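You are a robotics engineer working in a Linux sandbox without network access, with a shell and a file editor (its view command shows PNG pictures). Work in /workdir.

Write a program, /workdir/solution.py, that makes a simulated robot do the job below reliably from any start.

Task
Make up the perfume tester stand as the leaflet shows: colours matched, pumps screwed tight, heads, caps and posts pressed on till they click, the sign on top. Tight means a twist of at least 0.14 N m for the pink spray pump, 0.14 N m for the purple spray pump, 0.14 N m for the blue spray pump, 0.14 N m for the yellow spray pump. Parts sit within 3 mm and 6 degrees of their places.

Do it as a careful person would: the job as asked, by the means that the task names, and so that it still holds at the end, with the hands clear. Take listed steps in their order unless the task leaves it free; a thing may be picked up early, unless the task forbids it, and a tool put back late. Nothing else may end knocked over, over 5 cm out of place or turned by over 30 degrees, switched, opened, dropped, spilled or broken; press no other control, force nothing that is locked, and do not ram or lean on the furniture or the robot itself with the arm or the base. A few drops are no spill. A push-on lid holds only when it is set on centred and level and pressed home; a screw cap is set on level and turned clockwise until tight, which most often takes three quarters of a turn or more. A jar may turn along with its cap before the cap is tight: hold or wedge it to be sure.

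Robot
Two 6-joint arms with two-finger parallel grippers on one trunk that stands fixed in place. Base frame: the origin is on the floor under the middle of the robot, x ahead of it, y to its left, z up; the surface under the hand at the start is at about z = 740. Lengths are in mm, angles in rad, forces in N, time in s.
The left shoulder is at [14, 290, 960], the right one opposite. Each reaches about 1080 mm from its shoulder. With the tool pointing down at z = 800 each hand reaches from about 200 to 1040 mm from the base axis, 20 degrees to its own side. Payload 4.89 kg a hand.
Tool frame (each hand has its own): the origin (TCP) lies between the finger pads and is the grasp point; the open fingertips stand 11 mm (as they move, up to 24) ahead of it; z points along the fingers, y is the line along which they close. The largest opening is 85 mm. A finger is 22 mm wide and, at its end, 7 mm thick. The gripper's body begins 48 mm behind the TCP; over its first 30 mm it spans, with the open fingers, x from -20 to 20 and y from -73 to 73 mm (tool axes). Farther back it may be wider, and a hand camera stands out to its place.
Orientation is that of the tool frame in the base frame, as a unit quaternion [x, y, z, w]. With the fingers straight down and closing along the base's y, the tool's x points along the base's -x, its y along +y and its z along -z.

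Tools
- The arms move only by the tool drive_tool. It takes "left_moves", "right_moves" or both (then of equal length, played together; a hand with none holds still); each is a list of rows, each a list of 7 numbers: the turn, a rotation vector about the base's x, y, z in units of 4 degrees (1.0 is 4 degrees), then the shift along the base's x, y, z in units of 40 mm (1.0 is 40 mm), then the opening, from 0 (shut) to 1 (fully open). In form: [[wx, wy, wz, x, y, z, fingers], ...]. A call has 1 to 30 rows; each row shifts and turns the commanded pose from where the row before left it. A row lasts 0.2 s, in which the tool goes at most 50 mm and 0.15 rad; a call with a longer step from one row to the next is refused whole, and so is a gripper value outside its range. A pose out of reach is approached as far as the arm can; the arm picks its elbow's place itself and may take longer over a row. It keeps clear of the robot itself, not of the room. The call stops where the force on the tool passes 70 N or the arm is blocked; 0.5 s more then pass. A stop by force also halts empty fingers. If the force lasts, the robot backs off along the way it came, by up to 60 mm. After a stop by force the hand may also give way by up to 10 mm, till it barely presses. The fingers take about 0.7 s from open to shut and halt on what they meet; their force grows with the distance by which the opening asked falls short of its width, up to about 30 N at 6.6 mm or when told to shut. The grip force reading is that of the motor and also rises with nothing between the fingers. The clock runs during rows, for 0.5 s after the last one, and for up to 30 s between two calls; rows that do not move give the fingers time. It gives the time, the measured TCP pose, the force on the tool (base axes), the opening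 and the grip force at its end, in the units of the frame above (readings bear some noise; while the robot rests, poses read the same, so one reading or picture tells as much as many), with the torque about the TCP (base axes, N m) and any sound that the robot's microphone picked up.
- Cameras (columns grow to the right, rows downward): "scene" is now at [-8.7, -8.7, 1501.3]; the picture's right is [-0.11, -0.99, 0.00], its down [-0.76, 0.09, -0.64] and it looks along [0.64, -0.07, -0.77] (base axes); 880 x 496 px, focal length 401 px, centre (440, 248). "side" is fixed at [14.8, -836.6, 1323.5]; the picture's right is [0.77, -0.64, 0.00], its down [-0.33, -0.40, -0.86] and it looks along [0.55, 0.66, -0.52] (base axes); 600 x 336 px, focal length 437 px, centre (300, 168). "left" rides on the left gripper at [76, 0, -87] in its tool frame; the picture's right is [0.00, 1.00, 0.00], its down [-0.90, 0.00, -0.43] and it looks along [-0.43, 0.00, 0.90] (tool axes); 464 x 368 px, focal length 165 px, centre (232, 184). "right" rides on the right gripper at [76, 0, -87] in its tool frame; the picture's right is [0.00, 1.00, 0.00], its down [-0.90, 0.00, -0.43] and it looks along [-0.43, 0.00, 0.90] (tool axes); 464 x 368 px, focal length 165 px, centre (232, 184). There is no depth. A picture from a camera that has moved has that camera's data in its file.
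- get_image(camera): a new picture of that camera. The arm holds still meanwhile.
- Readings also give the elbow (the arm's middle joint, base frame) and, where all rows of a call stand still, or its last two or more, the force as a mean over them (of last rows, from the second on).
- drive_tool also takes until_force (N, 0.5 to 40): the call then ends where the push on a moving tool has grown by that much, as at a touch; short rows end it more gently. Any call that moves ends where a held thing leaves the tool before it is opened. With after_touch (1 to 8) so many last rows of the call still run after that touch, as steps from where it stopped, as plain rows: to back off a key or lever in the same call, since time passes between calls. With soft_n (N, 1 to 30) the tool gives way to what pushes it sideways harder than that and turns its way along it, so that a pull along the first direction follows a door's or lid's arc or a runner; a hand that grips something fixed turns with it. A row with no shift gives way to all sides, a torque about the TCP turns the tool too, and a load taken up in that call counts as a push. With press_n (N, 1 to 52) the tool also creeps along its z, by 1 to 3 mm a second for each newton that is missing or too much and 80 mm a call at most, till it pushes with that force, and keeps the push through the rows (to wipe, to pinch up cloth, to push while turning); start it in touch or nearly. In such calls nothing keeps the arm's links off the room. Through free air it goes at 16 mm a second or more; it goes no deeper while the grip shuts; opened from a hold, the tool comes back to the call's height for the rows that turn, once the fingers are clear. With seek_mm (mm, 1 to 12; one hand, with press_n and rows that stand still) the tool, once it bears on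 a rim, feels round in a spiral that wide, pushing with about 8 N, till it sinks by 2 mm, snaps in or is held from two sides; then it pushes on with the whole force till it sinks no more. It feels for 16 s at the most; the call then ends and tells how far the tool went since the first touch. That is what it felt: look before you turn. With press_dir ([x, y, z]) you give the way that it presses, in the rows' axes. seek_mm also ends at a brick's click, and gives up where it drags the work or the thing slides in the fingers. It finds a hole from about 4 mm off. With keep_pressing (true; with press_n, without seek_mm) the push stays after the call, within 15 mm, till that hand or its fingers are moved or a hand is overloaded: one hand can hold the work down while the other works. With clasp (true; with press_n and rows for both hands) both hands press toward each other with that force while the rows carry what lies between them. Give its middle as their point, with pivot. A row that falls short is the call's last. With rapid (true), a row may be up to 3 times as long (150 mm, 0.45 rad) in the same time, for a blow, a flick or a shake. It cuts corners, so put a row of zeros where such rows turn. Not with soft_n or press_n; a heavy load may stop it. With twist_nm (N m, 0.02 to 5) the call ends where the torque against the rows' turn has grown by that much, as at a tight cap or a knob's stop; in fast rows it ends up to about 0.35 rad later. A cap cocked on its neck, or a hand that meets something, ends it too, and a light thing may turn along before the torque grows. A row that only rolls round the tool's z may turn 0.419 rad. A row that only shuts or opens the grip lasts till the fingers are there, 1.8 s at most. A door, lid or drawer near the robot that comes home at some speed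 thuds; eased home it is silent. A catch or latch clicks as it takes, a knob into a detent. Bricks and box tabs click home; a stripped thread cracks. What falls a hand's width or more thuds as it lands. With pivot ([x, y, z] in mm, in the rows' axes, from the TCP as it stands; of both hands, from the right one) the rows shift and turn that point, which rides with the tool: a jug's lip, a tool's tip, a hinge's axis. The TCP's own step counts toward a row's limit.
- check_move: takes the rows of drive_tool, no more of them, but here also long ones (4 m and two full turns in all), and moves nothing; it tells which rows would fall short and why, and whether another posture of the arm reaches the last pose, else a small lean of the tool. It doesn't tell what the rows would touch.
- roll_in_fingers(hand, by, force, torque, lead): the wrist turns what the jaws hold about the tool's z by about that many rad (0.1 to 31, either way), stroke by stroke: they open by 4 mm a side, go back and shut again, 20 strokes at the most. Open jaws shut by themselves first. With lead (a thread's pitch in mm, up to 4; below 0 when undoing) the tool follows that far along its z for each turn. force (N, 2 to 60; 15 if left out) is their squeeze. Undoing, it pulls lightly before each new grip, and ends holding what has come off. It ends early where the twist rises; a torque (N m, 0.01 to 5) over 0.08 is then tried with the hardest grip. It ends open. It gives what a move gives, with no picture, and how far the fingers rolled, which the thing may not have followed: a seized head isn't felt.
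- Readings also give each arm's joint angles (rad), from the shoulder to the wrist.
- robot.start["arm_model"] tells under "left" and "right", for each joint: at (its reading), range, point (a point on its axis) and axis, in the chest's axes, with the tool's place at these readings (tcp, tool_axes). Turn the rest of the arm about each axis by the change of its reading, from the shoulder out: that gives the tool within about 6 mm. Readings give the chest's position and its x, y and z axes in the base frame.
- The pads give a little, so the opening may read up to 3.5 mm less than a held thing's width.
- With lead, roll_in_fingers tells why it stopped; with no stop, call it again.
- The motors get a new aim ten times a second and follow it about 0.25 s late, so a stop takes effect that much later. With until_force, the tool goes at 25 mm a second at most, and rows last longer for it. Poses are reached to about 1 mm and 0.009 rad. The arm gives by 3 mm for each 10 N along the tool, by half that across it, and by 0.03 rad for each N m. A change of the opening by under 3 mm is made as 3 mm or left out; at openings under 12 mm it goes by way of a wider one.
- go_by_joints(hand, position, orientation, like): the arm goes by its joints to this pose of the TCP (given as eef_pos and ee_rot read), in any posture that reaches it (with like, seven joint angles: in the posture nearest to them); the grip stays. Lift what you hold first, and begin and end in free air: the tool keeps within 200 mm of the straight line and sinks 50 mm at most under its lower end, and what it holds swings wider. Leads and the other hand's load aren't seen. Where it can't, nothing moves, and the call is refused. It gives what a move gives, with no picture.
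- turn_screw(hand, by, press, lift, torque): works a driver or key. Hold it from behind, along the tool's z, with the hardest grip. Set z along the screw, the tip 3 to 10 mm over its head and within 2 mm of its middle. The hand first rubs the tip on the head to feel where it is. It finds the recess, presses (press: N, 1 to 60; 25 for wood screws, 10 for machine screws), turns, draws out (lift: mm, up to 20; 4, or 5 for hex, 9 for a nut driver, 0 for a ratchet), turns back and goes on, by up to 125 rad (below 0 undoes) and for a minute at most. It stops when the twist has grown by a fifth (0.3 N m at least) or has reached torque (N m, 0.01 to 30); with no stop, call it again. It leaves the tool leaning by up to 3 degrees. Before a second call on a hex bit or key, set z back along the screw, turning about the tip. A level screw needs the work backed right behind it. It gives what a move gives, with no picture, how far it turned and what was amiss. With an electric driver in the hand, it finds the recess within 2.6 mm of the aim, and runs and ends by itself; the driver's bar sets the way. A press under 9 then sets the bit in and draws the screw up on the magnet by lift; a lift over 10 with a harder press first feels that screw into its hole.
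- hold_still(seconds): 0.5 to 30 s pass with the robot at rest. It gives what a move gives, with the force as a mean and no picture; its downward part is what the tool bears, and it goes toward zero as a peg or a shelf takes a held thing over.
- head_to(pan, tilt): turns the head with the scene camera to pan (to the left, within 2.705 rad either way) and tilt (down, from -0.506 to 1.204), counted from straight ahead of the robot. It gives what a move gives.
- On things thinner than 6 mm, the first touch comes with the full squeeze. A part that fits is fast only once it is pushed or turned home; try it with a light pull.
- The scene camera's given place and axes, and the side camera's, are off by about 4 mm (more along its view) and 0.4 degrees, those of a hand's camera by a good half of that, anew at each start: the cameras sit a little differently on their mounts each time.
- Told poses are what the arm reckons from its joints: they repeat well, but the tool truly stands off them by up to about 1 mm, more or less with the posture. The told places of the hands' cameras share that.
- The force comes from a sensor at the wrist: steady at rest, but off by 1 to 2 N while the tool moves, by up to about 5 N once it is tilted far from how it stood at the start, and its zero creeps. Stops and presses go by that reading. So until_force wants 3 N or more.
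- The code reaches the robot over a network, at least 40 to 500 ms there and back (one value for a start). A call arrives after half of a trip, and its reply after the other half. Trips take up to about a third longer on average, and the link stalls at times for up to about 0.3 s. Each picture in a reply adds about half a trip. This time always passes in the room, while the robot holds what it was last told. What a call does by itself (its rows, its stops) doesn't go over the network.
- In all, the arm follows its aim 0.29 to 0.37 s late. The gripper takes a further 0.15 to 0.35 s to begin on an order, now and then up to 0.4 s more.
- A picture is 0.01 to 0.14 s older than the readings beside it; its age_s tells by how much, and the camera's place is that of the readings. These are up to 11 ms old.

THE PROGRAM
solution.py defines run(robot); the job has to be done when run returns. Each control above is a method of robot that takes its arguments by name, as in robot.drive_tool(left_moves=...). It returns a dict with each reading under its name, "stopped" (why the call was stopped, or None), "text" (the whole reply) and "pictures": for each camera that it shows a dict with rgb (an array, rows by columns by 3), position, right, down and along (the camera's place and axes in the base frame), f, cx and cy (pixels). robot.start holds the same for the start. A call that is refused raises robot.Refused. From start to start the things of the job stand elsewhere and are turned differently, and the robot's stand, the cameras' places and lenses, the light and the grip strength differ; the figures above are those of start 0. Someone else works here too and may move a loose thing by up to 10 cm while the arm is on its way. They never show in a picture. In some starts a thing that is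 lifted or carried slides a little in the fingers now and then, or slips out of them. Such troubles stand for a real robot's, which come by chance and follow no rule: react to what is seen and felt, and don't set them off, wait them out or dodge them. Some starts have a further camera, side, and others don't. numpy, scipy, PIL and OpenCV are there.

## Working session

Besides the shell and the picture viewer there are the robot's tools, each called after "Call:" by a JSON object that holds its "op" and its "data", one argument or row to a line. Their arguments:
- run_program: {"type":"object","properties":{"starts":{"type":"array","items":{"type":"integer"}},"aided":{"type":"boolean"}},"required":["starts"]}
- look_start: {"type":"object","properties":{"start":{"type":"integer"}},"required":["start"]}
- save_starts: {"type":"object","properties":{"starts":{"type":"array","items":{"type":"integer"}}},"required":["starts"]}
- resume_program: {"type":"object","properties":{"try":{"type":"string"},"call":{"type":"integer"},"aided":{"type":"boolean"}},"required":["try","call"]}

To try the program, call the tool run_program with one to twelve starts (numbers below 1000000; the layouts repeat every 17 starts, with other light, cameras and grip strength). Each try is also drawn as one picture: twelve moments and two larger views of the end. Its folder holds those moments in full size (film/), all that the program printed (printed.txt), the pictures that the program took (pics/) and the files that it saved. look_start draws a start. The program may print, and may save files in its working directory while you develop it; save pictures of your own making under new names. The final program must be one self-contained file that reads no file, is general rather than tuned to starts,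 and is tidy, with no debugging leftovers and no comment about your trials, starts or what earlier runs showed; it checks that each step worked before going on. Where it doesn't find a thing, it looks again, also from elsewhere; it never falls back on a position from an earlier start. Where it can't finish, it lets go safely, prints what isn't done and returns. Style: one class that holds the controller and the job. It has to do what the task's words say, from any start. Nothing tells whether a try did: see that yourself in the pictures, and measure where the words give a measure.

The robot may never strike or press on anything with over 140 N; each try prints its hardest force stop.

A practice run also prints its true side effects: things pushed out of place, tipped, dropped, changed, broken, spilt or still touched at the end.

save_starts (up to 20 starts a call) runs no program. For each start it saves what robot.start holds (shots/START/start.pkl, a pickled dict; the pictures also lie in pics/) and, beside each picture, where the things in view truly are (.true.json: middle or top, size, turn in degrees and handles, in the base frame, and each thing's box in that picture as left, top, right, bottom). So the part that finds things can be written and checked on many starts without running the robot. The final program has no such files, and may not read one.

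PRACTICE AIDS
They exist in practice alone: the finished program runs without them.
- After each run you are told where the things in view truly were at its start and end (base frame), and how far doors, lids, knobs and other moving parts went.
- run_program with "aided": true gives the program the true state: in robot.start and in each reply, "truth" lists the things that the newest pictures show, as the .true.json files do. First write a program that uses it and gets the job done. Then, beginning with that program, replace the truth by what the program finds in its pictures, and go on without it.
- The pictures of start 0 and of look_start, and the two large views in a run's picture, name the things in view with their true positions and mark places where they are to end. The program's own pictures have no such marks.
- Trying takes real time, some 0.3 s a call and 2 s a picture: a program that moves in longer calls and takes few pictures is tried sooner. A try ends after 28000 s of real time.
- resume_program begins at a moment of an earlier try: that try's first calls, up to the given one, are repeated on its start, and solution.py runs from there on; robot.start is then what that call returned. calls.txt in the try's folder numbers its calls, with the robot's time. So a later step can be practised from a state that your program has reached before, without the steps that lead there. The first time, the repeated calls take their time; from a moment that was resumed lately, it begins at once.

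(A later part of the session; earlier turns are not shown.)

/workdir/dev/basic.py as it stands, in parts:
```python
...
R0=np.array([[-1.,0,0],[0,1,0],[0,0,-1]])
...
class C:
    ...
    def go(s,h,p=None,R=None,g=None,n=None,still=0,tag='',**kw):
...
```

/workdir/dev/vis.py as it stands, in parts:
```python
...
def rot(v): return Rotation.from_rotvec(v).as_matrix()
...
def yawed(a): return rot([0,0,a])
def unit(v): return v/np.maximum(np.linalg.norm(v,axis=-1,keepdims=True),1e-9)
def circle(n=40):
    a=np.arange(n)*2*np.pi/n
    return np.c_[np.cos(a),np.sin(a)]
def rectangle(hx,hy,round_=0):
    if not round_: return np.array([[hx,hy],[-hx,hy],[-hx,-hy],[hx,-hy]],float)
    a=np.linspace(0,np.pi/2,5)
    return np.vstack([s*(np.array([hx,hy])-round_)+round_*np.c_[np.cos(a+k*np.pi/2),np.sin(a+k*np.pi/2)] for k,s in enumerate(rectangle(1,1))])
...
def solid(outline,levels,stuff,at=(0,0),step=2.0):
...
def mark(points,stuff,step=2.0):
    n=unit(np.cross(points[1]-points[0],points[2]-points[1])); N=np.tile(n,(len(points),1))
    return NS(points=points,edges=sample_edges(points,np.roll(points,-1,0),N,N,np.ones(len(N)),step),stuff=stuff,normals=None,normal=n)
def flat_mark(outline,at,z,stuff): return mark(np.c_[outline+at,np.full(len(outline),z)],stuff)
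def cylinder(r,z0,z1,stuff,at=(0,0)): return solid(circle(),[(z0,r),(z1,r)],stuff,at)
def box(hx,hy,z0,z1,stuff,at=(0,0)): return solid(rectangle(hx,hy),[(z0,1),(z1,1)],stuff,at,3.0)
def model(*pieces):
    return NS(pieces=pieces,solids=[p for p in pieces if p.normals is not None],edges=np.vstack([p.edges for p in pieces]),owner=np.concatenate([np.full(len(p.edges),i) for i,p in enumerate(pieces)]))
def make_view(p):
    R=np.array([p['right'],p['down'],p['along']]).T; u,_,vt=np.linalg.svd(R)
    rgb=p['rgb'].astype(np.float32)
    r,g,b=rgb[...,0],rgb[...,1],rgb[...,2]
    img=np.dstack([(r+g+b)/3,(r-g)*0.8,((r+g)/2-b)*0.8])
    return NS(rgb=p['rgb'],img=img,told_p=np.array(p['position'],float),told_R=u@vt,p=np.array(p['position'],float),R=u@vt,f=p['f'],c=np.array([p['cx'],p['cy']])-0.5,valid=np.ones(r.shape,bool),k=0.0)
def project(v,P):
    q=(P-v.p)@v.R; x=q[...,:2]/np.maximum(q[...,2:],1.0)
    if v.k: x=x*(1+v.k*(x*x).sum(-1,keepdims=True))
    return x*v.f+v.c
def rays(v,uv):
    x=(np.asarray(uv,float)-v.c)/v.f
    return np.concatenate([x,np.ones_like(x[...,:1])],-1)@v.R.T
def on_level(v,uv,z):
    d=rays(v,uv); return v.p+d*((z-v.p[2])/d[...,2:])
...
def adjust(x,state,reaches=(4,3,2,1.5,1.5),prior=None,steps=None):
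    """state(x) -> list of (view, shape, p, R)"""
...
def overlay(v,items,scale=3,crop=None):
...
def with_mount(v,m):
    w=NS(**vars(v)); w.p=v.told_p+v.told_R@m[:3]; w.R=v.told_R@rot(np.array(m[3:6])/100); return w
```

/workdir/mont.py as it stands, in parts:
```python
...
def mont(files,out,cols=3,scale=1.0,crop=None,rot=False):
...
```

View /workdir/view/a.png

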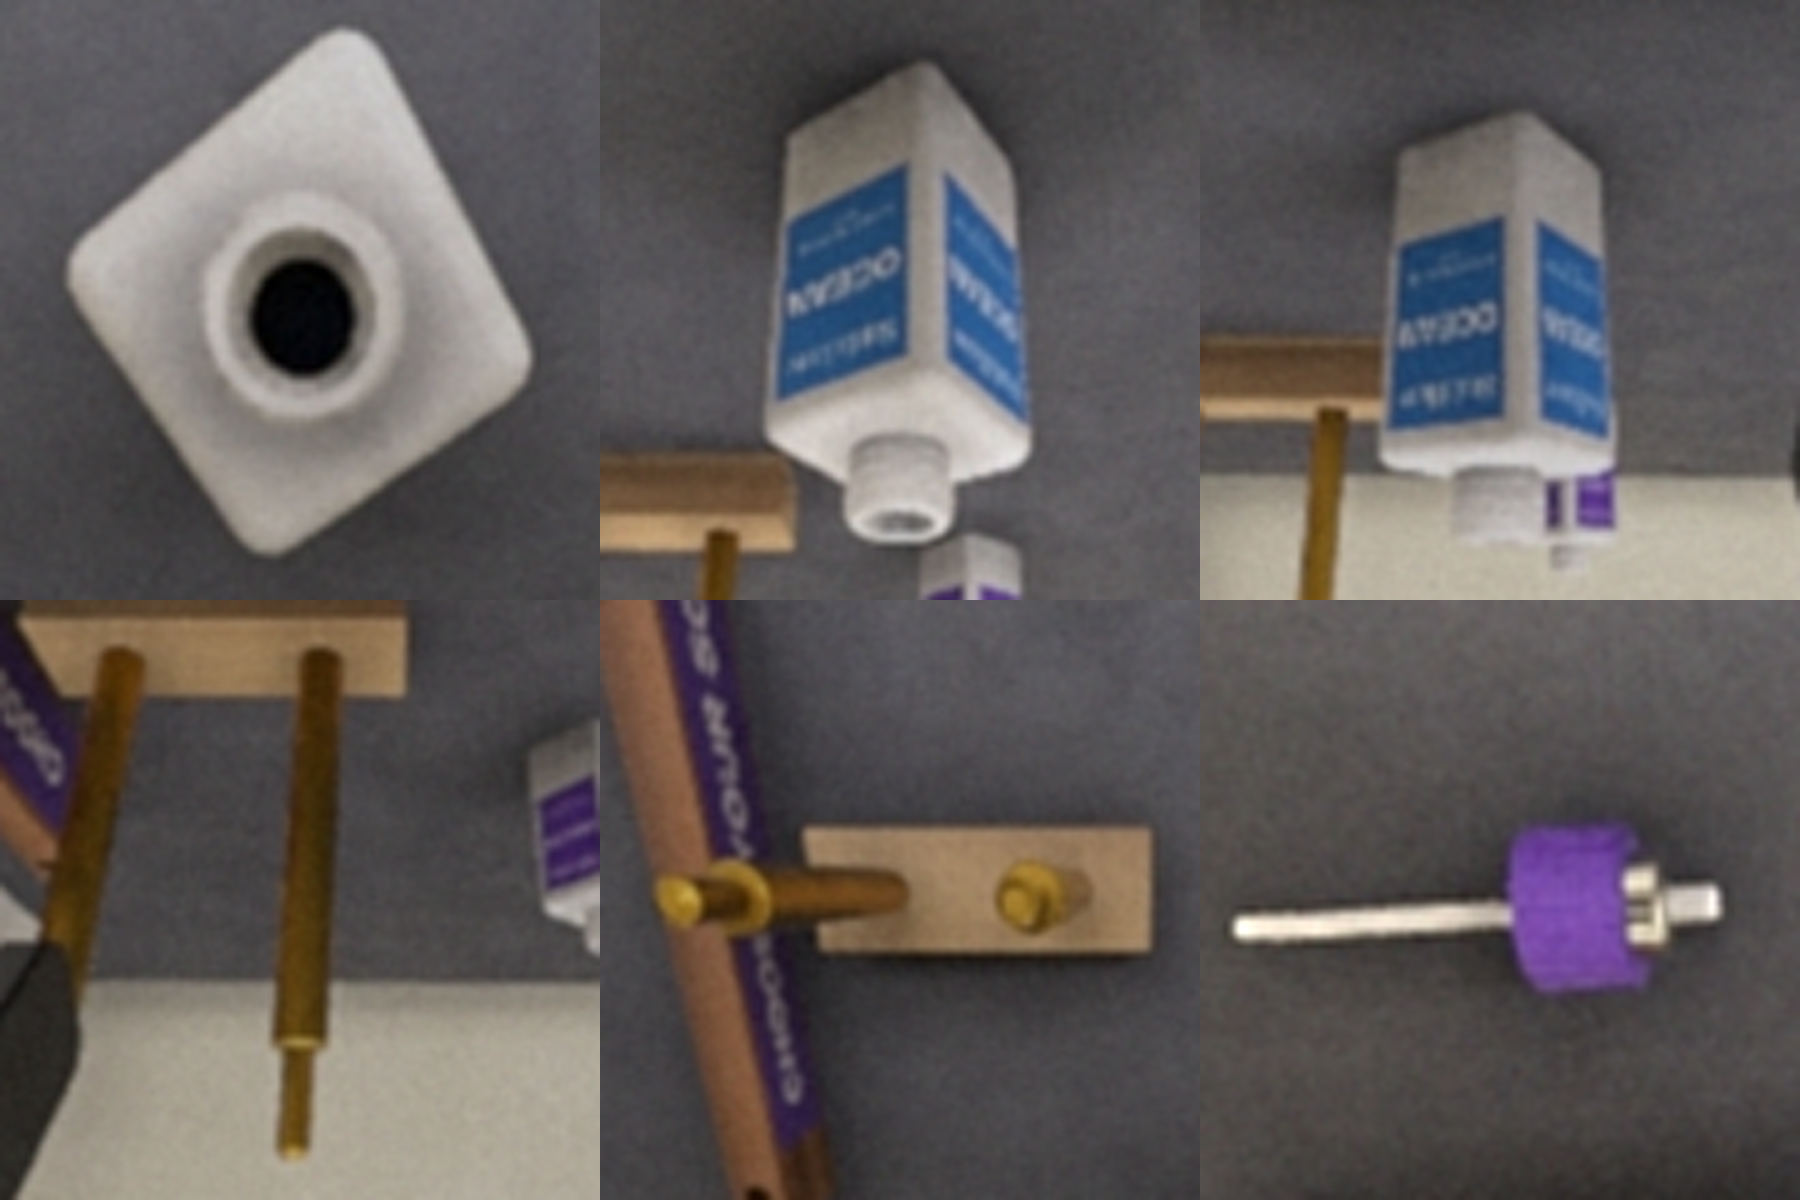

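View /workdir/view/b.png

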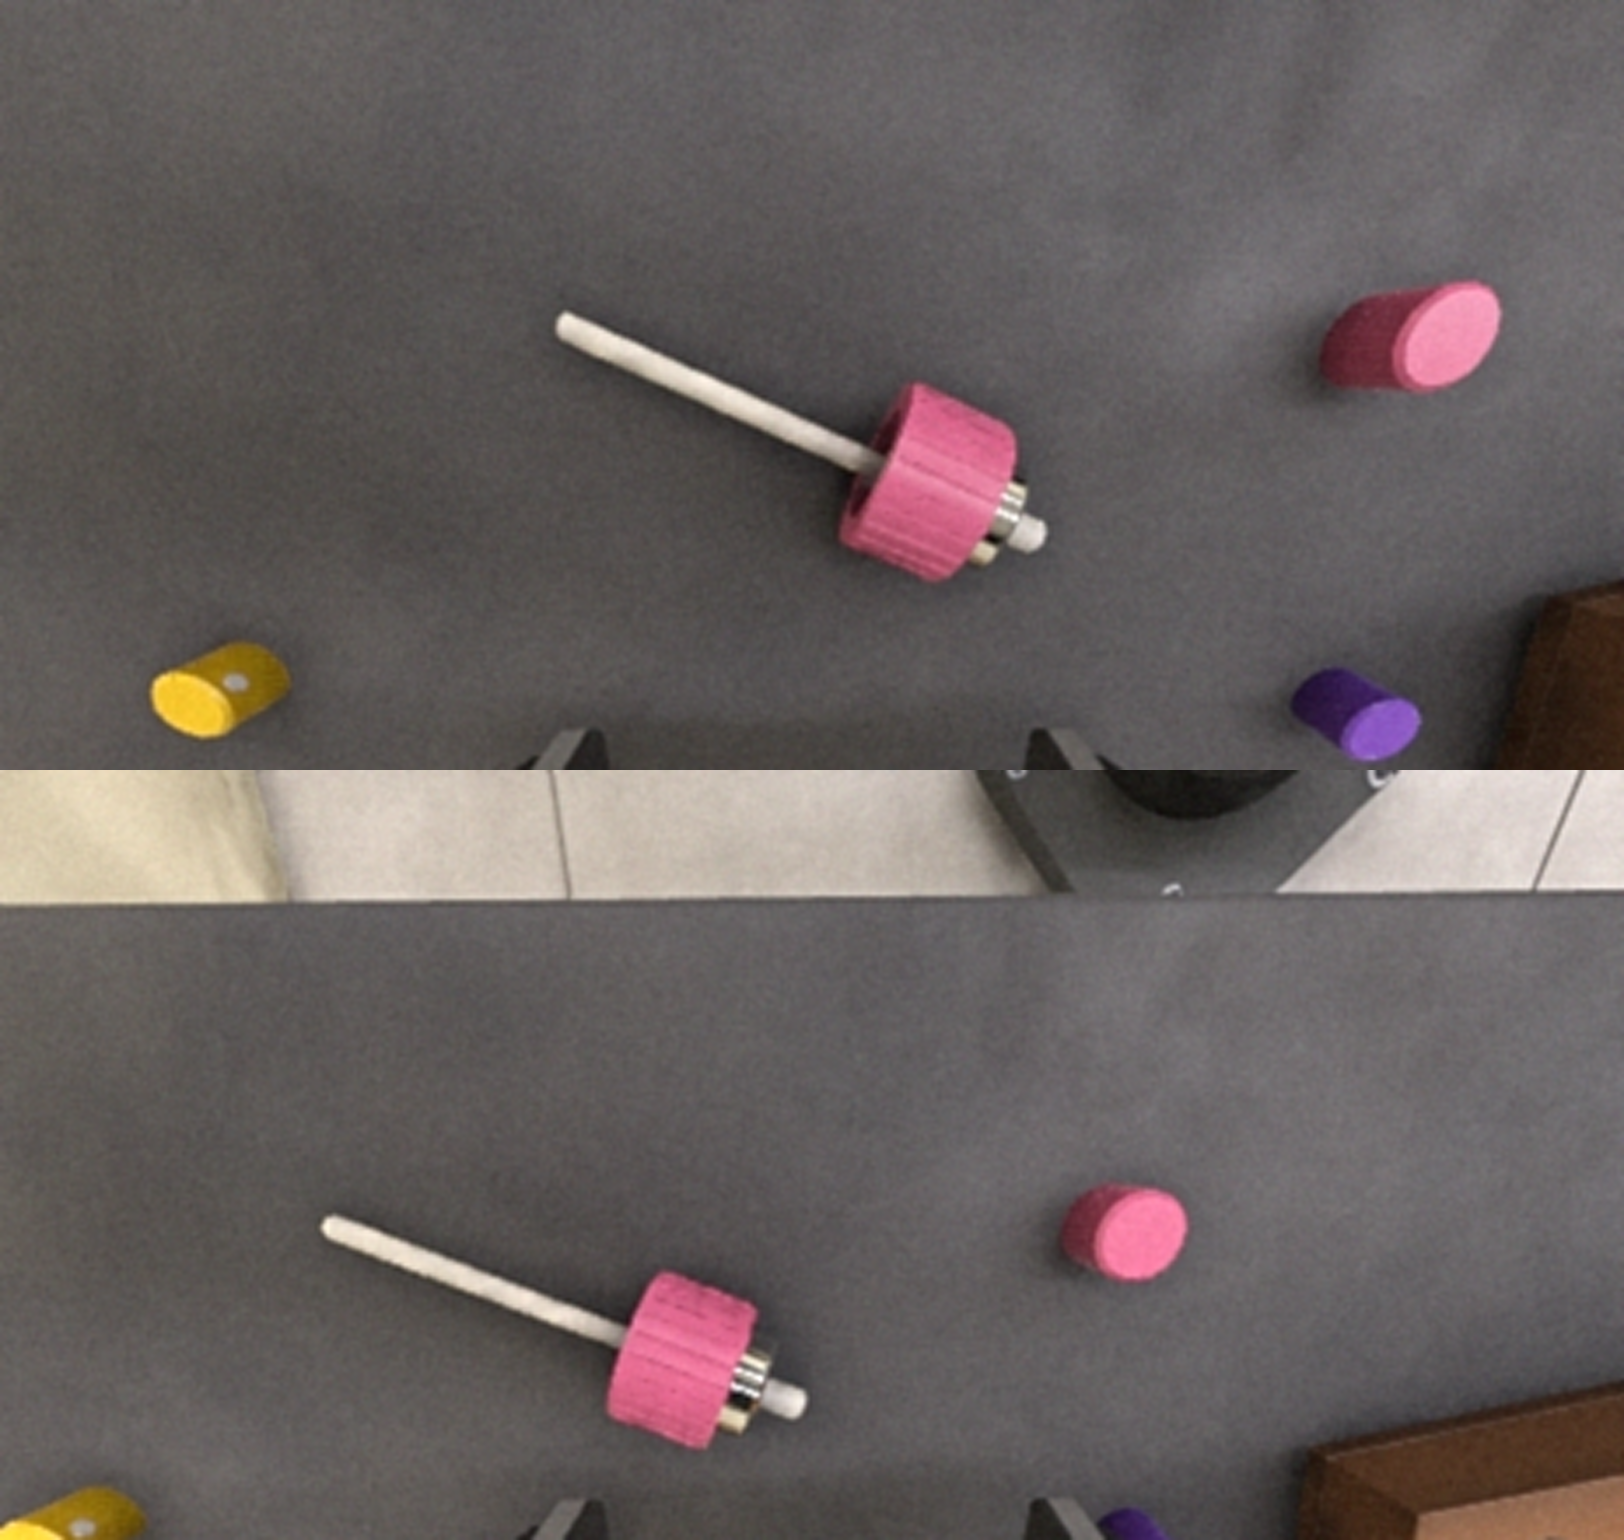

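```bash
cd /workdir; cat > dev/t3.py <<'E'
import sys; sys.path[:0]=['/workdir/dev','/workdir']
from vis import *; from mont import mont
import pickle
np.set_printoptions(suppress=True,linewidth=200)
P=pickle.load(open('/workdir/runs/003_start0/pics.pkl','rb'))
V=[make_view(p) for p in P]
for v in V: v.valid[205:]=False; v.valid[200:290,185:285]=True
mr=[-0.72,1.35,2.5,-.0,-.19,.35]
VR=[with_mount(v,np.array(mr)) for v in V[:27]]
def pump(g):
    rt,c0,c1,rc,f1,rf,rs,top=g
    return model(cylinder(rt,0,c0,'white'),cylinder(rc,c0,c1,'c'),cylinder(rf,c1,f1,'m'),cylinder(rs,f1,top,'white'))
def lying(a): return yawed(a)@rot([0,np.pi/2,0])
def st(x):
    S=pump(x[8:]); out=[]
    for o,vs in ((0,(24,25,26)),(4,(21,23))):
        R=lying(x[o+2]/100); out+=[(VR[k],S,np.array([x[o],x[o+1],x[o+3]])-R[:,2]*45,R) for k in vs]
    return out
x,i=adjust([477,-445,np.radians(67)*100,754.7,616,-464,np.radians(93)*100,754.7,2.2,52,72,14.6,79,9,3,90],st,(4,3,2,1.5,1.5),prior=[5]*8+[2]*8)
print('pump',x.round(2),i.rms,i.support)
ims=[overlay(v,[(s,p,R)],5,500) for v,s,p,R in st(x)][1:4]
def st(x):
    S=model(box(x[4],x[5],0,x[6],'w'),*[flat_mark(circle(20)*x[8],((k-1.5)*x[7],0),x[6],'d') for k in range(4)])
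    return [(VR[k],S,np.array([x[0],x[1],740]),yawed(x[2]/100)) for k in (21,22,23)]
print(on_level(VR[22],[[43,62],[380,59],[362,124],[69,126]],800),on_level(VR[21],[[179,181],[381,178],[369,209],[183,211]],800))
c=on_level(VR[22],[[43,62],[380,59],[362,124],[69,126]],800).mean(0)
x,i=adjust([c[0],c[1],157,0,100,20,60,50,3],st,(6,4,3,2,1.5,1.5),prior=[5]*9)
print('rack',x.round(2),i.rms,i.support)
ims+=[overlay(v,[(s,p,R)],2.2,500) for v,s,p,R in st(x)][:1]
def st(x):
    S=model(solid(circle(),[(0,x[2]),(x[3]-.7,x[2]),(x[3],x[2]-.7)],'c'))
    return [(VR[k],S,np.array([x[0],x[1],740]),np.eye(3)) for k in (24,25,26,23)]
x,i=adjust([463,-344,8,16],st); print('head',x.round(2),i.rms,i.support)
ims+=[overlay(v,[(s,p,R)],8,500) for v,s,p,R in st(x)][1:2]
def st(x):
    S=model(solid(circle(),[(0,x[2]),(x[3]-1,x[2]),(x[3],x[2]-1)],'c'))
    return [(VR[k],S,np.array([x[0],x[1],740]),np.eye(3)) for k in (21,23,20)]
x,i=adjust([611,-341,14,32],st); print('cap',x.round(2),i.rms,i.support)
ims+=[overlay(v,[(s,p,R)],8,500) for v,s,p,R in st(x)][1:2]
def bottle(g):
    h,rr,sh,rn,ri,top,l0,l1,lw,ch=g
    o=rectangle(h,h,rr)
    lab=[mark(np.array([[h+.05,-lw,l0],[h+.05,lw,l0],[h+.05,lw,l1],[h+.05,-lw,l1]])@yawed(k*np.pi/2).T,'c') for k in range(4)]
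    return model(solid(o,[(0,1),(sh-ch,1),(sh-ch*.3,1-ch*.3/h),(sh,1-ch/h)],'white'),cylinder(rn,sh,top,'white'),flat_mark(circle(24)*ri,(0,0),top,'d'),*lab)
def sign(g):
    L,W,H,hx,hr,lx,l0,l1=g
    lab=[mark(np.array([[lx,W+.05,l0],[-lx,W+.05,l0],[-lx,W+.05,l1],[lx,W+.05,l1]])@yawed(k*np.pi).T,'c') for k in range(2)]
    return model(box(L,W,0,H,'wood'),*[flat_mark(circle(20)*hr,(k*hx,0),H,'d') for k in(-1,1)],*lab)
def st(x):
    S=bottle(x[15:25]); G=sign(x[25:]); m=x[:6]
    return [(with_mount(V[k],m),S,np.array([x[6],x[7],740]),yawed(x[8]/100)) for k in (36,40,41,42,43)]+[(with_mount(V[k],m),S,np.array([x[9],x[10],740]),yawed(x[11]/100)) for k in (36,40)]+[(with_mount(V[k],m),G,np.array([x[12],x[13],740]),yawed(x[14]/100)) for k in (36,37,38,39)]
x,i=adjust([0]*6+[543,329,np.radians(-146)*100,508,169,np.radians(57)*100,688,145,np.radians(1)*100]+[18,3,70,9,6,85,28,64,14.5,2]+[135,9,50,120,4,105,5,45],st,(6,5,4,3,2,2,1.5,1.5),prior=[3,3,3,.5,.5,.5]+[1]*9+[.1,1,2,2,2,.3,4,4,2,1]+[.2,.2,.2,2,2,5,3,3])
print('bottle',x[:15].round(2),x[15:25].round(2),x[25:].round(2),i.rms,i.support,sep='\n')
L=st(x); ims+=[overlay(v,[(s,p,R)],4,500) for v,s,p,R in L[2:5]]+[overlay(v,[(s,p,R)],2,500) for v,s,p,R in L[8:10]]
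ml=x[:6]; VL={k:with_mount(V[k],ml) for k in range(36,46)}
def tri(obs):
    A=0;b=0
    for k,uv in obs:
        d=unit(rays(VL[k],uv)); M=np.eye(3)-np.outer(d,d); A=A+M; b=b+M@VL[k].p
    return np.linalg.solve(A,b)
o=lambda cx,cy,r,x,y:np.array([cx-r+(x+.5)*2*r/600-.5,cy-r+(y+.5)*2*r/600-.5])
print('tip',tri([(37,o(185,110,60,420,300)),(39,o(215,205,60,293,555))]))
print('shoulder',tri([(37,o(185,110,60,430,298)),(39,o(215,205,60,300,444))]))
print('corner',tri([(37,o(185,110,60,551,351)),(39,o(215,205,60,408,96))]),tri([(37,o(185,110,60,551,227)),(39,o(215,205,60,408,18))]),tri([(37,o(185,110,60,204,227)),(39,o(215,205,60,20,18))]))
mont(ims,'/workdir/view/a.png',4,.95)
E
python3 dev/t3.py
```

```text
pump [ 476.78 -445.29  116.49  755.68  614.86 -463.2   162.22  755.53    2.1    54.69   73.36   14.72   79.77    8.24    2.96   88.24] 0.1952720322833939 0.3520311606460357
[[ 689.36607781 -528.55498908  800.        ]
 [ 688.94174483 -302.32747915  800.        ]
 [ 730.06539285 -300.54149109  800.        ]
 [ 730.27488512 -528.70024211  800.        ]] [[ 692.94938662 -524.5648037   800.        ]
 [ 690.65328012 -302.6254912   800.        ]
 [ 731.34272973 -301.36731537  800.        ]
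 [ 732.87181729 -525.44176287  800.        ]]
rack [ 709.73 -415.38  157.24    0.    101.89   20.17   63.92   52.53    2.1 ] 0.15198177032415155 0.5566033072236962
head [ 461.62 -344.52    7.65   15.97] 0.20925830765597123 0.5652165647839861
cap [ 610.66 -341.74   13.37   32.78] 0.19086661135283126 0.3587630450977285
bottle
[   1.38   -0.77    5.6    -0.11   -0.5    -0.08  542.77  328.91 -255.03  507.85  168.81   99.36  687.27  145.14    2.58]
[18.08  3.84 72.18  6.3   4.7  84.96 26.12 65.12 13.68  4.07]
[134.99   9.18  49.53 120.08   4.5  105.15   4.07  49.5 ]
0.21271737692635084
0.36566921081167214
tip [709.58854441 260.29898898 903.90945358]
shoulder [709.8133914  259.83880923 879.9345584 ]
corner [728.40231692 286.26397634 765.42471062] [691.60691346 285.76347548 765.15804458] [691.54243289 175.35506541 765.31050251]
```

View /workdir/view/a.png

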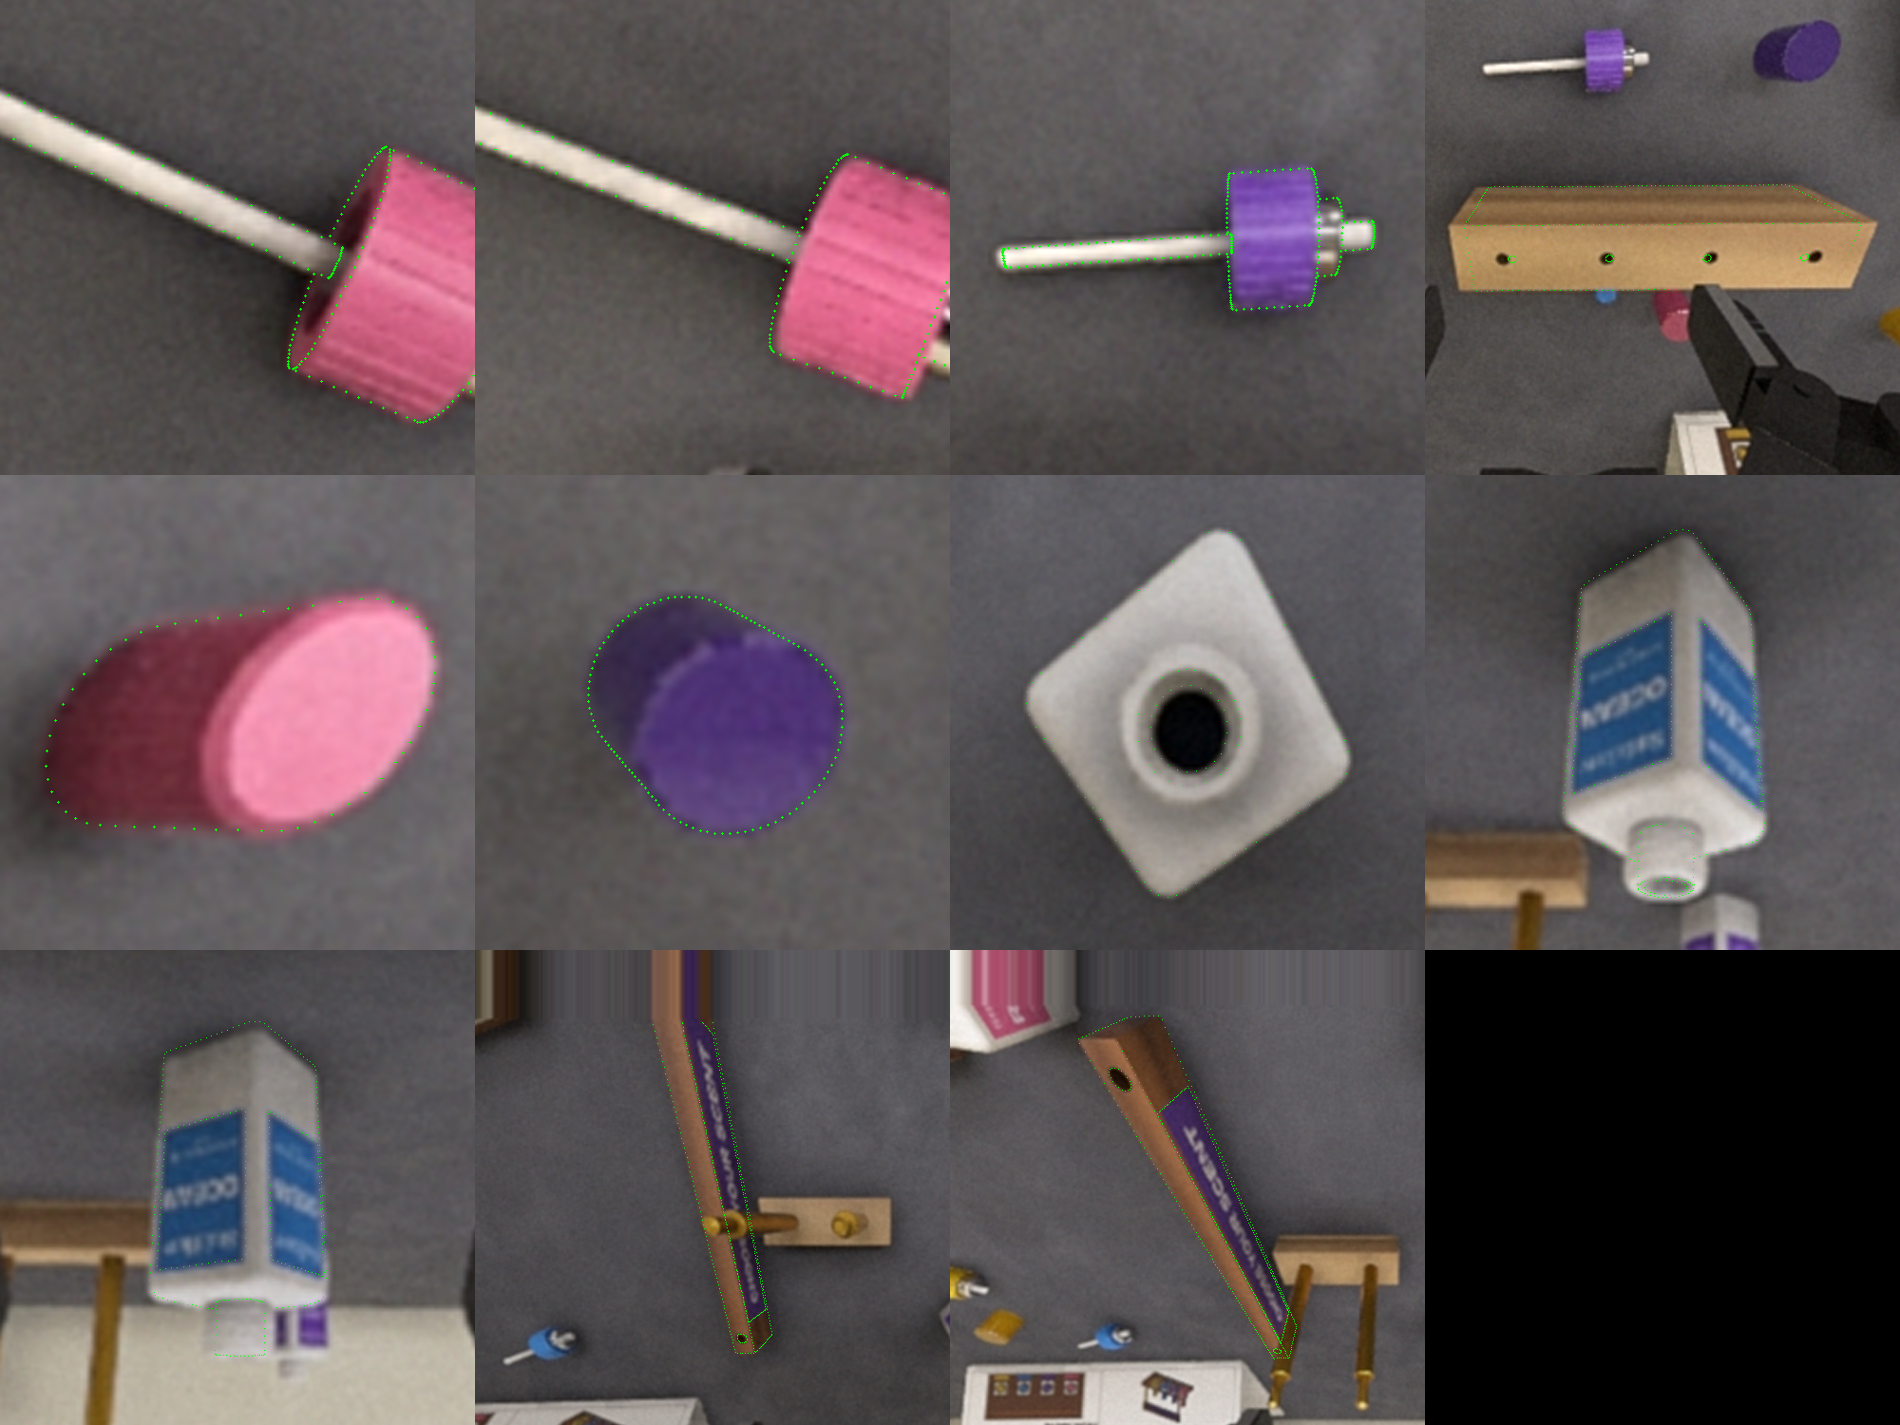

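```bash
cd /workdir; cat > dev/t4.py <<'E'
exec(open('/workdir/dev/t3.py').read().split("def st(x):")[0])
def pump(g):
    t0,rt,c0,c1,rc,f1,rf,rs,top=g
    return model(cylinder(rt,t0,c0,'white'),cylinder(rc,c0,c1,'c'),cylinder(rf,c1,f1,'m'),cylinder(rs,f1,top,'white'))
def st(x):
    S=pump(x[8:]); out=[]
    for o,vs in ((0,(24,25,26)),(4,(21,23))):
        R=lying(x[o+2]/100); out+=[(VR[k],S,np.array([x[o],x[o+1],x[o+3]]),R) for k in vs]
    return out
x,i=adjust([480.6,-436.3,116.5,755,614.4,-453.5,162.2,755,-56,2.1,0,18.7,14.7,25,8.2,3,34],st,(3,2,1.5,1.5),prior=[5]*8+[2,2,.01]+[2]*6)
print('pump',x.round(2),i.rms,i.support)
ims=[overlay(v,[(s,p,R)],4,600) for v,s,p,R in st(x)][1:3]
def st(x):
    S=model(box(x[4],x[5],0,x[6],'w'),*[flat_mark(circle(20)*x[8],((k-1.5)*x[7],0),x[6],'d') for k in range(4)])
    return [(VR[k],S,np.array([x[0],x[1],740]),yawed(x[2]/100)) for k in (21,22,23)]
x,i=adjust([709.7,-415.4,157,0,110,20,64,55,3.3],st,(4,3,2,1.5,1.5),prior=[5]*9)
print('rack',x.round(2),i.rms,i.support)
ims+=[overlay(v,[(s,p,R)],2.2,600) for v,s,p,R in st(x)][:1]
ml=np.array([1.38,-.77,5.6,-.11,-.5,-.08]); VL={k:with_mount(V[k],ml) for k in range(36,46)}
VL[39].valid[200:275,195:235]=True
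def bottle(g):
    h,rr,sh,rn,ri,top,l0,l1,lw,ch,z0=g
    o=rectangle(h,h,rr)
    lab=[mark(np.array([[h+.05,-lw,l0],[h+.05,lw,l0],[h+.05,lw,l1],[h+.05,-lw,l1]])@yawed(k*np.pi/2).T,'c') for k in range(4)]
    return model(solid(o,[(z0,1),(sh-ch,1),(sh-ch*.3,1-ch*.3/h),(sh,1-ch/h)],'white'),cylinder(rn,sh,top,'white'),flat_mark(circle(24)*ri,(0,0),top,'d'),*lab)
def st(x):
    S=bottle(x[6:])
    return [(VL[k],S,np.array([x[0],x[1],740]),yawed(x[2]/100)) for k in (36,40,41,42,43)]+[(VL[k],S,np.array([x[3],x[4],740]),yawed(x[5]/100)) for k in (36,40)]
x,i=adjust([542.8,328.9,-255,507.85,168.8,99.4,18,3.8,72,8.8,6.3,85,26,65,13.7,4,1],st,(1.5,1.5,1.5,1),prior=[1]*17)
print('bottle',x.round(2),i.rms,i.support)
ims+=[overlay(v,[(s,p,R)],5,600) for v,s,p,R in st(x)][2:4]
def st(x):
    H=model(box(x[3],x[4],0,x[5],'w'))
    S=model(cylinder(x[10],x[5],x[11],'b'),cylinder(x[12],x[11],x[13],'b'))
    return [(VL[k],H,np.array([x[0],x[1],740]),yawed(x[2]/100)) for k in (36,37,38,39)]+[(VL[k],S,np.array([x[o],x[o+1],740]),np.eye(3)) for k in (36,37,38,39,42) for o in (6,8)]
x,i=adjust([710,230.5,157,55,18,25,710,260,710,200.5,6,140,3.5,164],st,(3,2,1.5,1.5),prior=[3]*14)
print('posts',x.round(2),i.rms,i.support)
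L=st(x); ims+=[overlay(L[3][0],[l[1:] for l in L if l[0] is L[3][0]],4,600)]
mont(ims,'/workdir/view/a.png',3,1)
# the other gripper, rectified into its own planes
ims=[]
for k in (46,48,50):
    v=with_mount(V[k],ml); s=P[k]['st']; p=np.array(s['right_eef_pos']); R=Rotation.from_quat(s['right_ee_rot']).as_matrix()
    ga,gz=np.meshgrid(np.arange(-120,120,.4),np.arange(-220,40,.4))
    Q=(np.dstack([0*ga,ga,gz]) if k<50 else np.dstack([ga,0*ga,gz]))@R.T+p
    uv=project(v,Q).astype(np.float32)
    a=cv2.remap(v.rgb[...,::-1].copy(),uv[...,0],uv[...,1],cv2.INTER_CUBIC)
    for g in range(-100,120,20): cv2.line(a,(int((g+120)*2.5),0),(int((g+120)*2.5),650),(0,160,0)); cv2.putText(a,str(g),(int((g+120)*2.5),20),0,.35,(0,0,255))
    for g in range(-200,40,20): cv2.line(a,(0,int((g+220)*2.5)),(600,int((g+220)*2.5)),(0,160,0)); cv2.putText(a,str(g),(0,int((g+220)*2.5)),0,.35,(0,0,255))
    ims.append(a)
mont(ims,'/workdir/view/b.png',3,1)
E
python3 dev/t4.py
```

```text
pump [ 480.68 -436.24  116.49  755.65  614.36 -453.44  162.2   755.61  -54.94    2.1    -0.     18.53   14.73   24.96    8.06    2.97   33.36] 0.1993605275797674 0.3494233234262584
rack [ 709.71 -415.44  157.26    0.    110.32   20.15   63.98   56.17    3.73] 0.15388319549848076 0.7382192137117237
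bottle [ 542.74  328.9  -255.07  507.84  168.81   99.41   18.19    4.25   72.38    8.69    6.32   84.96   26.28   65.23   13.73    4.85    2.37] 0.17086670706989085 0.40081995430453293
posts [710.13 229.87 156.96  55.52  18.46  25.28 710.15 259.73 709.89 199.92   6.29 139.57   3.66 162.27] 0.18393582896227384 0.2859273081702648
```

View /workdir/view/a.png

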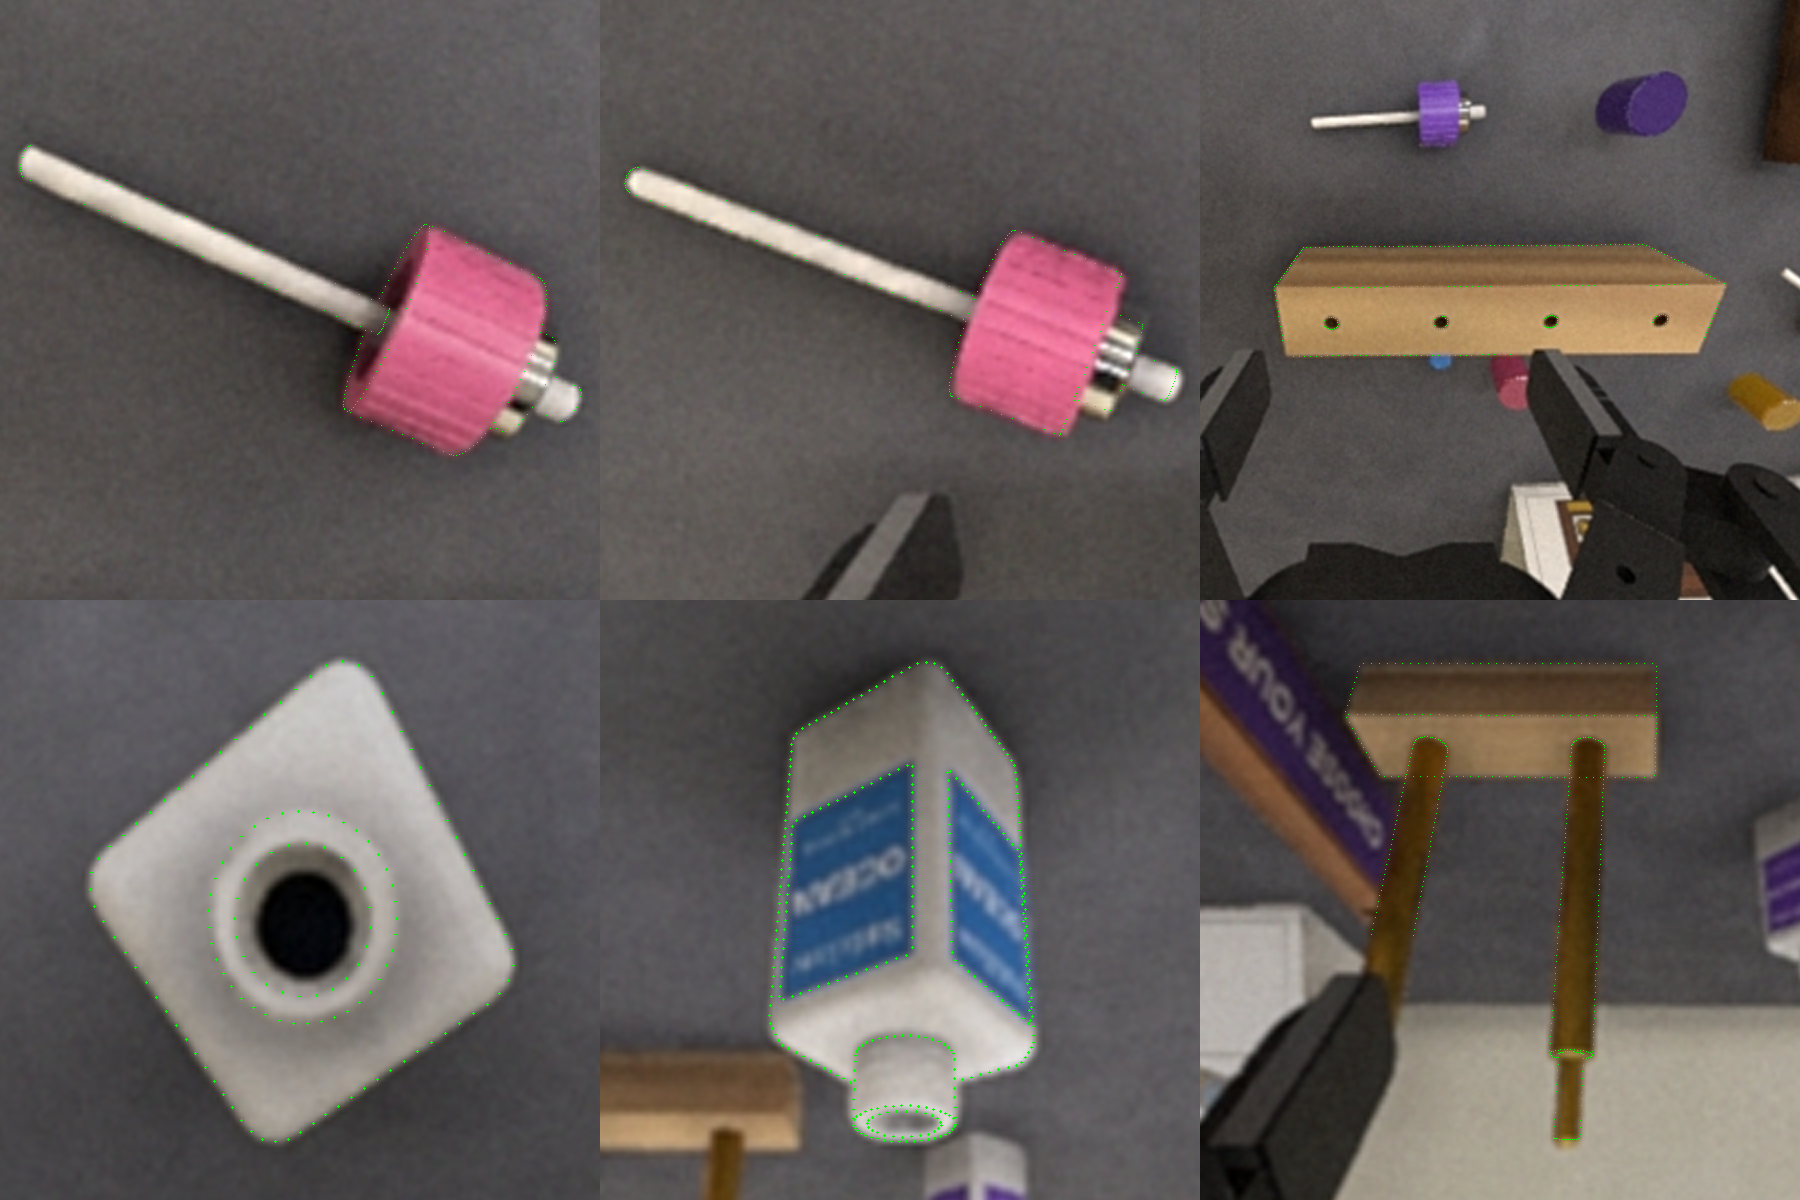

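View /workdir/view/b.png

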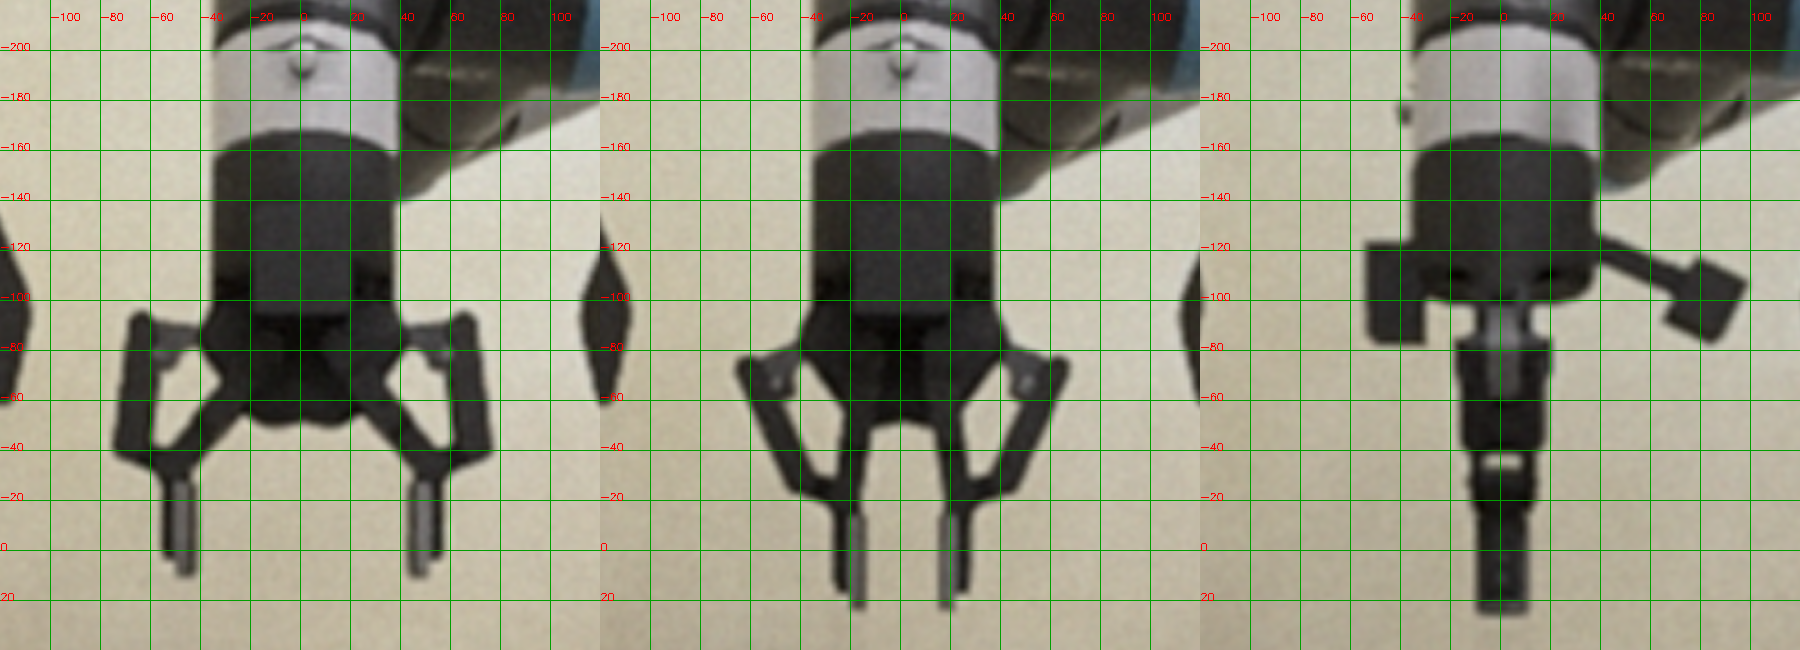

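```bash
cd /workdir; cat > solution.py <<'E'
import sys; sys.path.insert(0,'/workdir/dev')
from basic import *
def run(robot):
    c=C(robot); h='right'
    c.go('left',[500,520,1000],R0)
    c.go(h,[600,-200,900],R0,still=2)
    def step(d,n=1,still=0,**kw):
        d=np.array(d,float)
        s=robot.drive_tool(right_moves=[[0,0,0]+[float(v) for v in d/40/n]+[1]]*n+[[0]*6+[1]]*still,**kw); c.st=s
        return np.array(s['right_eef_pos'])
    p0=step([0,0,0],still=2)
    for ax in range(3):
        tot=0; out=[]
        for sgn in (1,)*8+(-1,)*8:
            d=np.eye(3)[ax]*.25*sgn; tot+=.25*sgn
            out.append((tot,(step(d)-p0).round(1).tolist()))
        print('axis',ax,out)
    rng=np.random.default_rng(0)
    for k in range(8):
        T=np.array([600,-200,900])+rng.uniform(-60,60,3); p=np.array(c.st['right_eef_pos'])
        p=step(T-p,n=4); out=[(p-T).round(1).tolist()]
        p=step([0,0,0]); out.append((p-T).round(1).tolist())
        for j in range(4):
            p=step((T-p)*(1 if k<4 else .6)); out.append((p-T).round(1).tolist())
        print('corr',out)
        out=[]
        for j in range(4):
            q=step([0,0,-3],n=2,until_force=5); out.append((q-p).round(1).tolist())
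        print('  down',out)
    print(c.st['text'])
E
```

```text
(no output)
```

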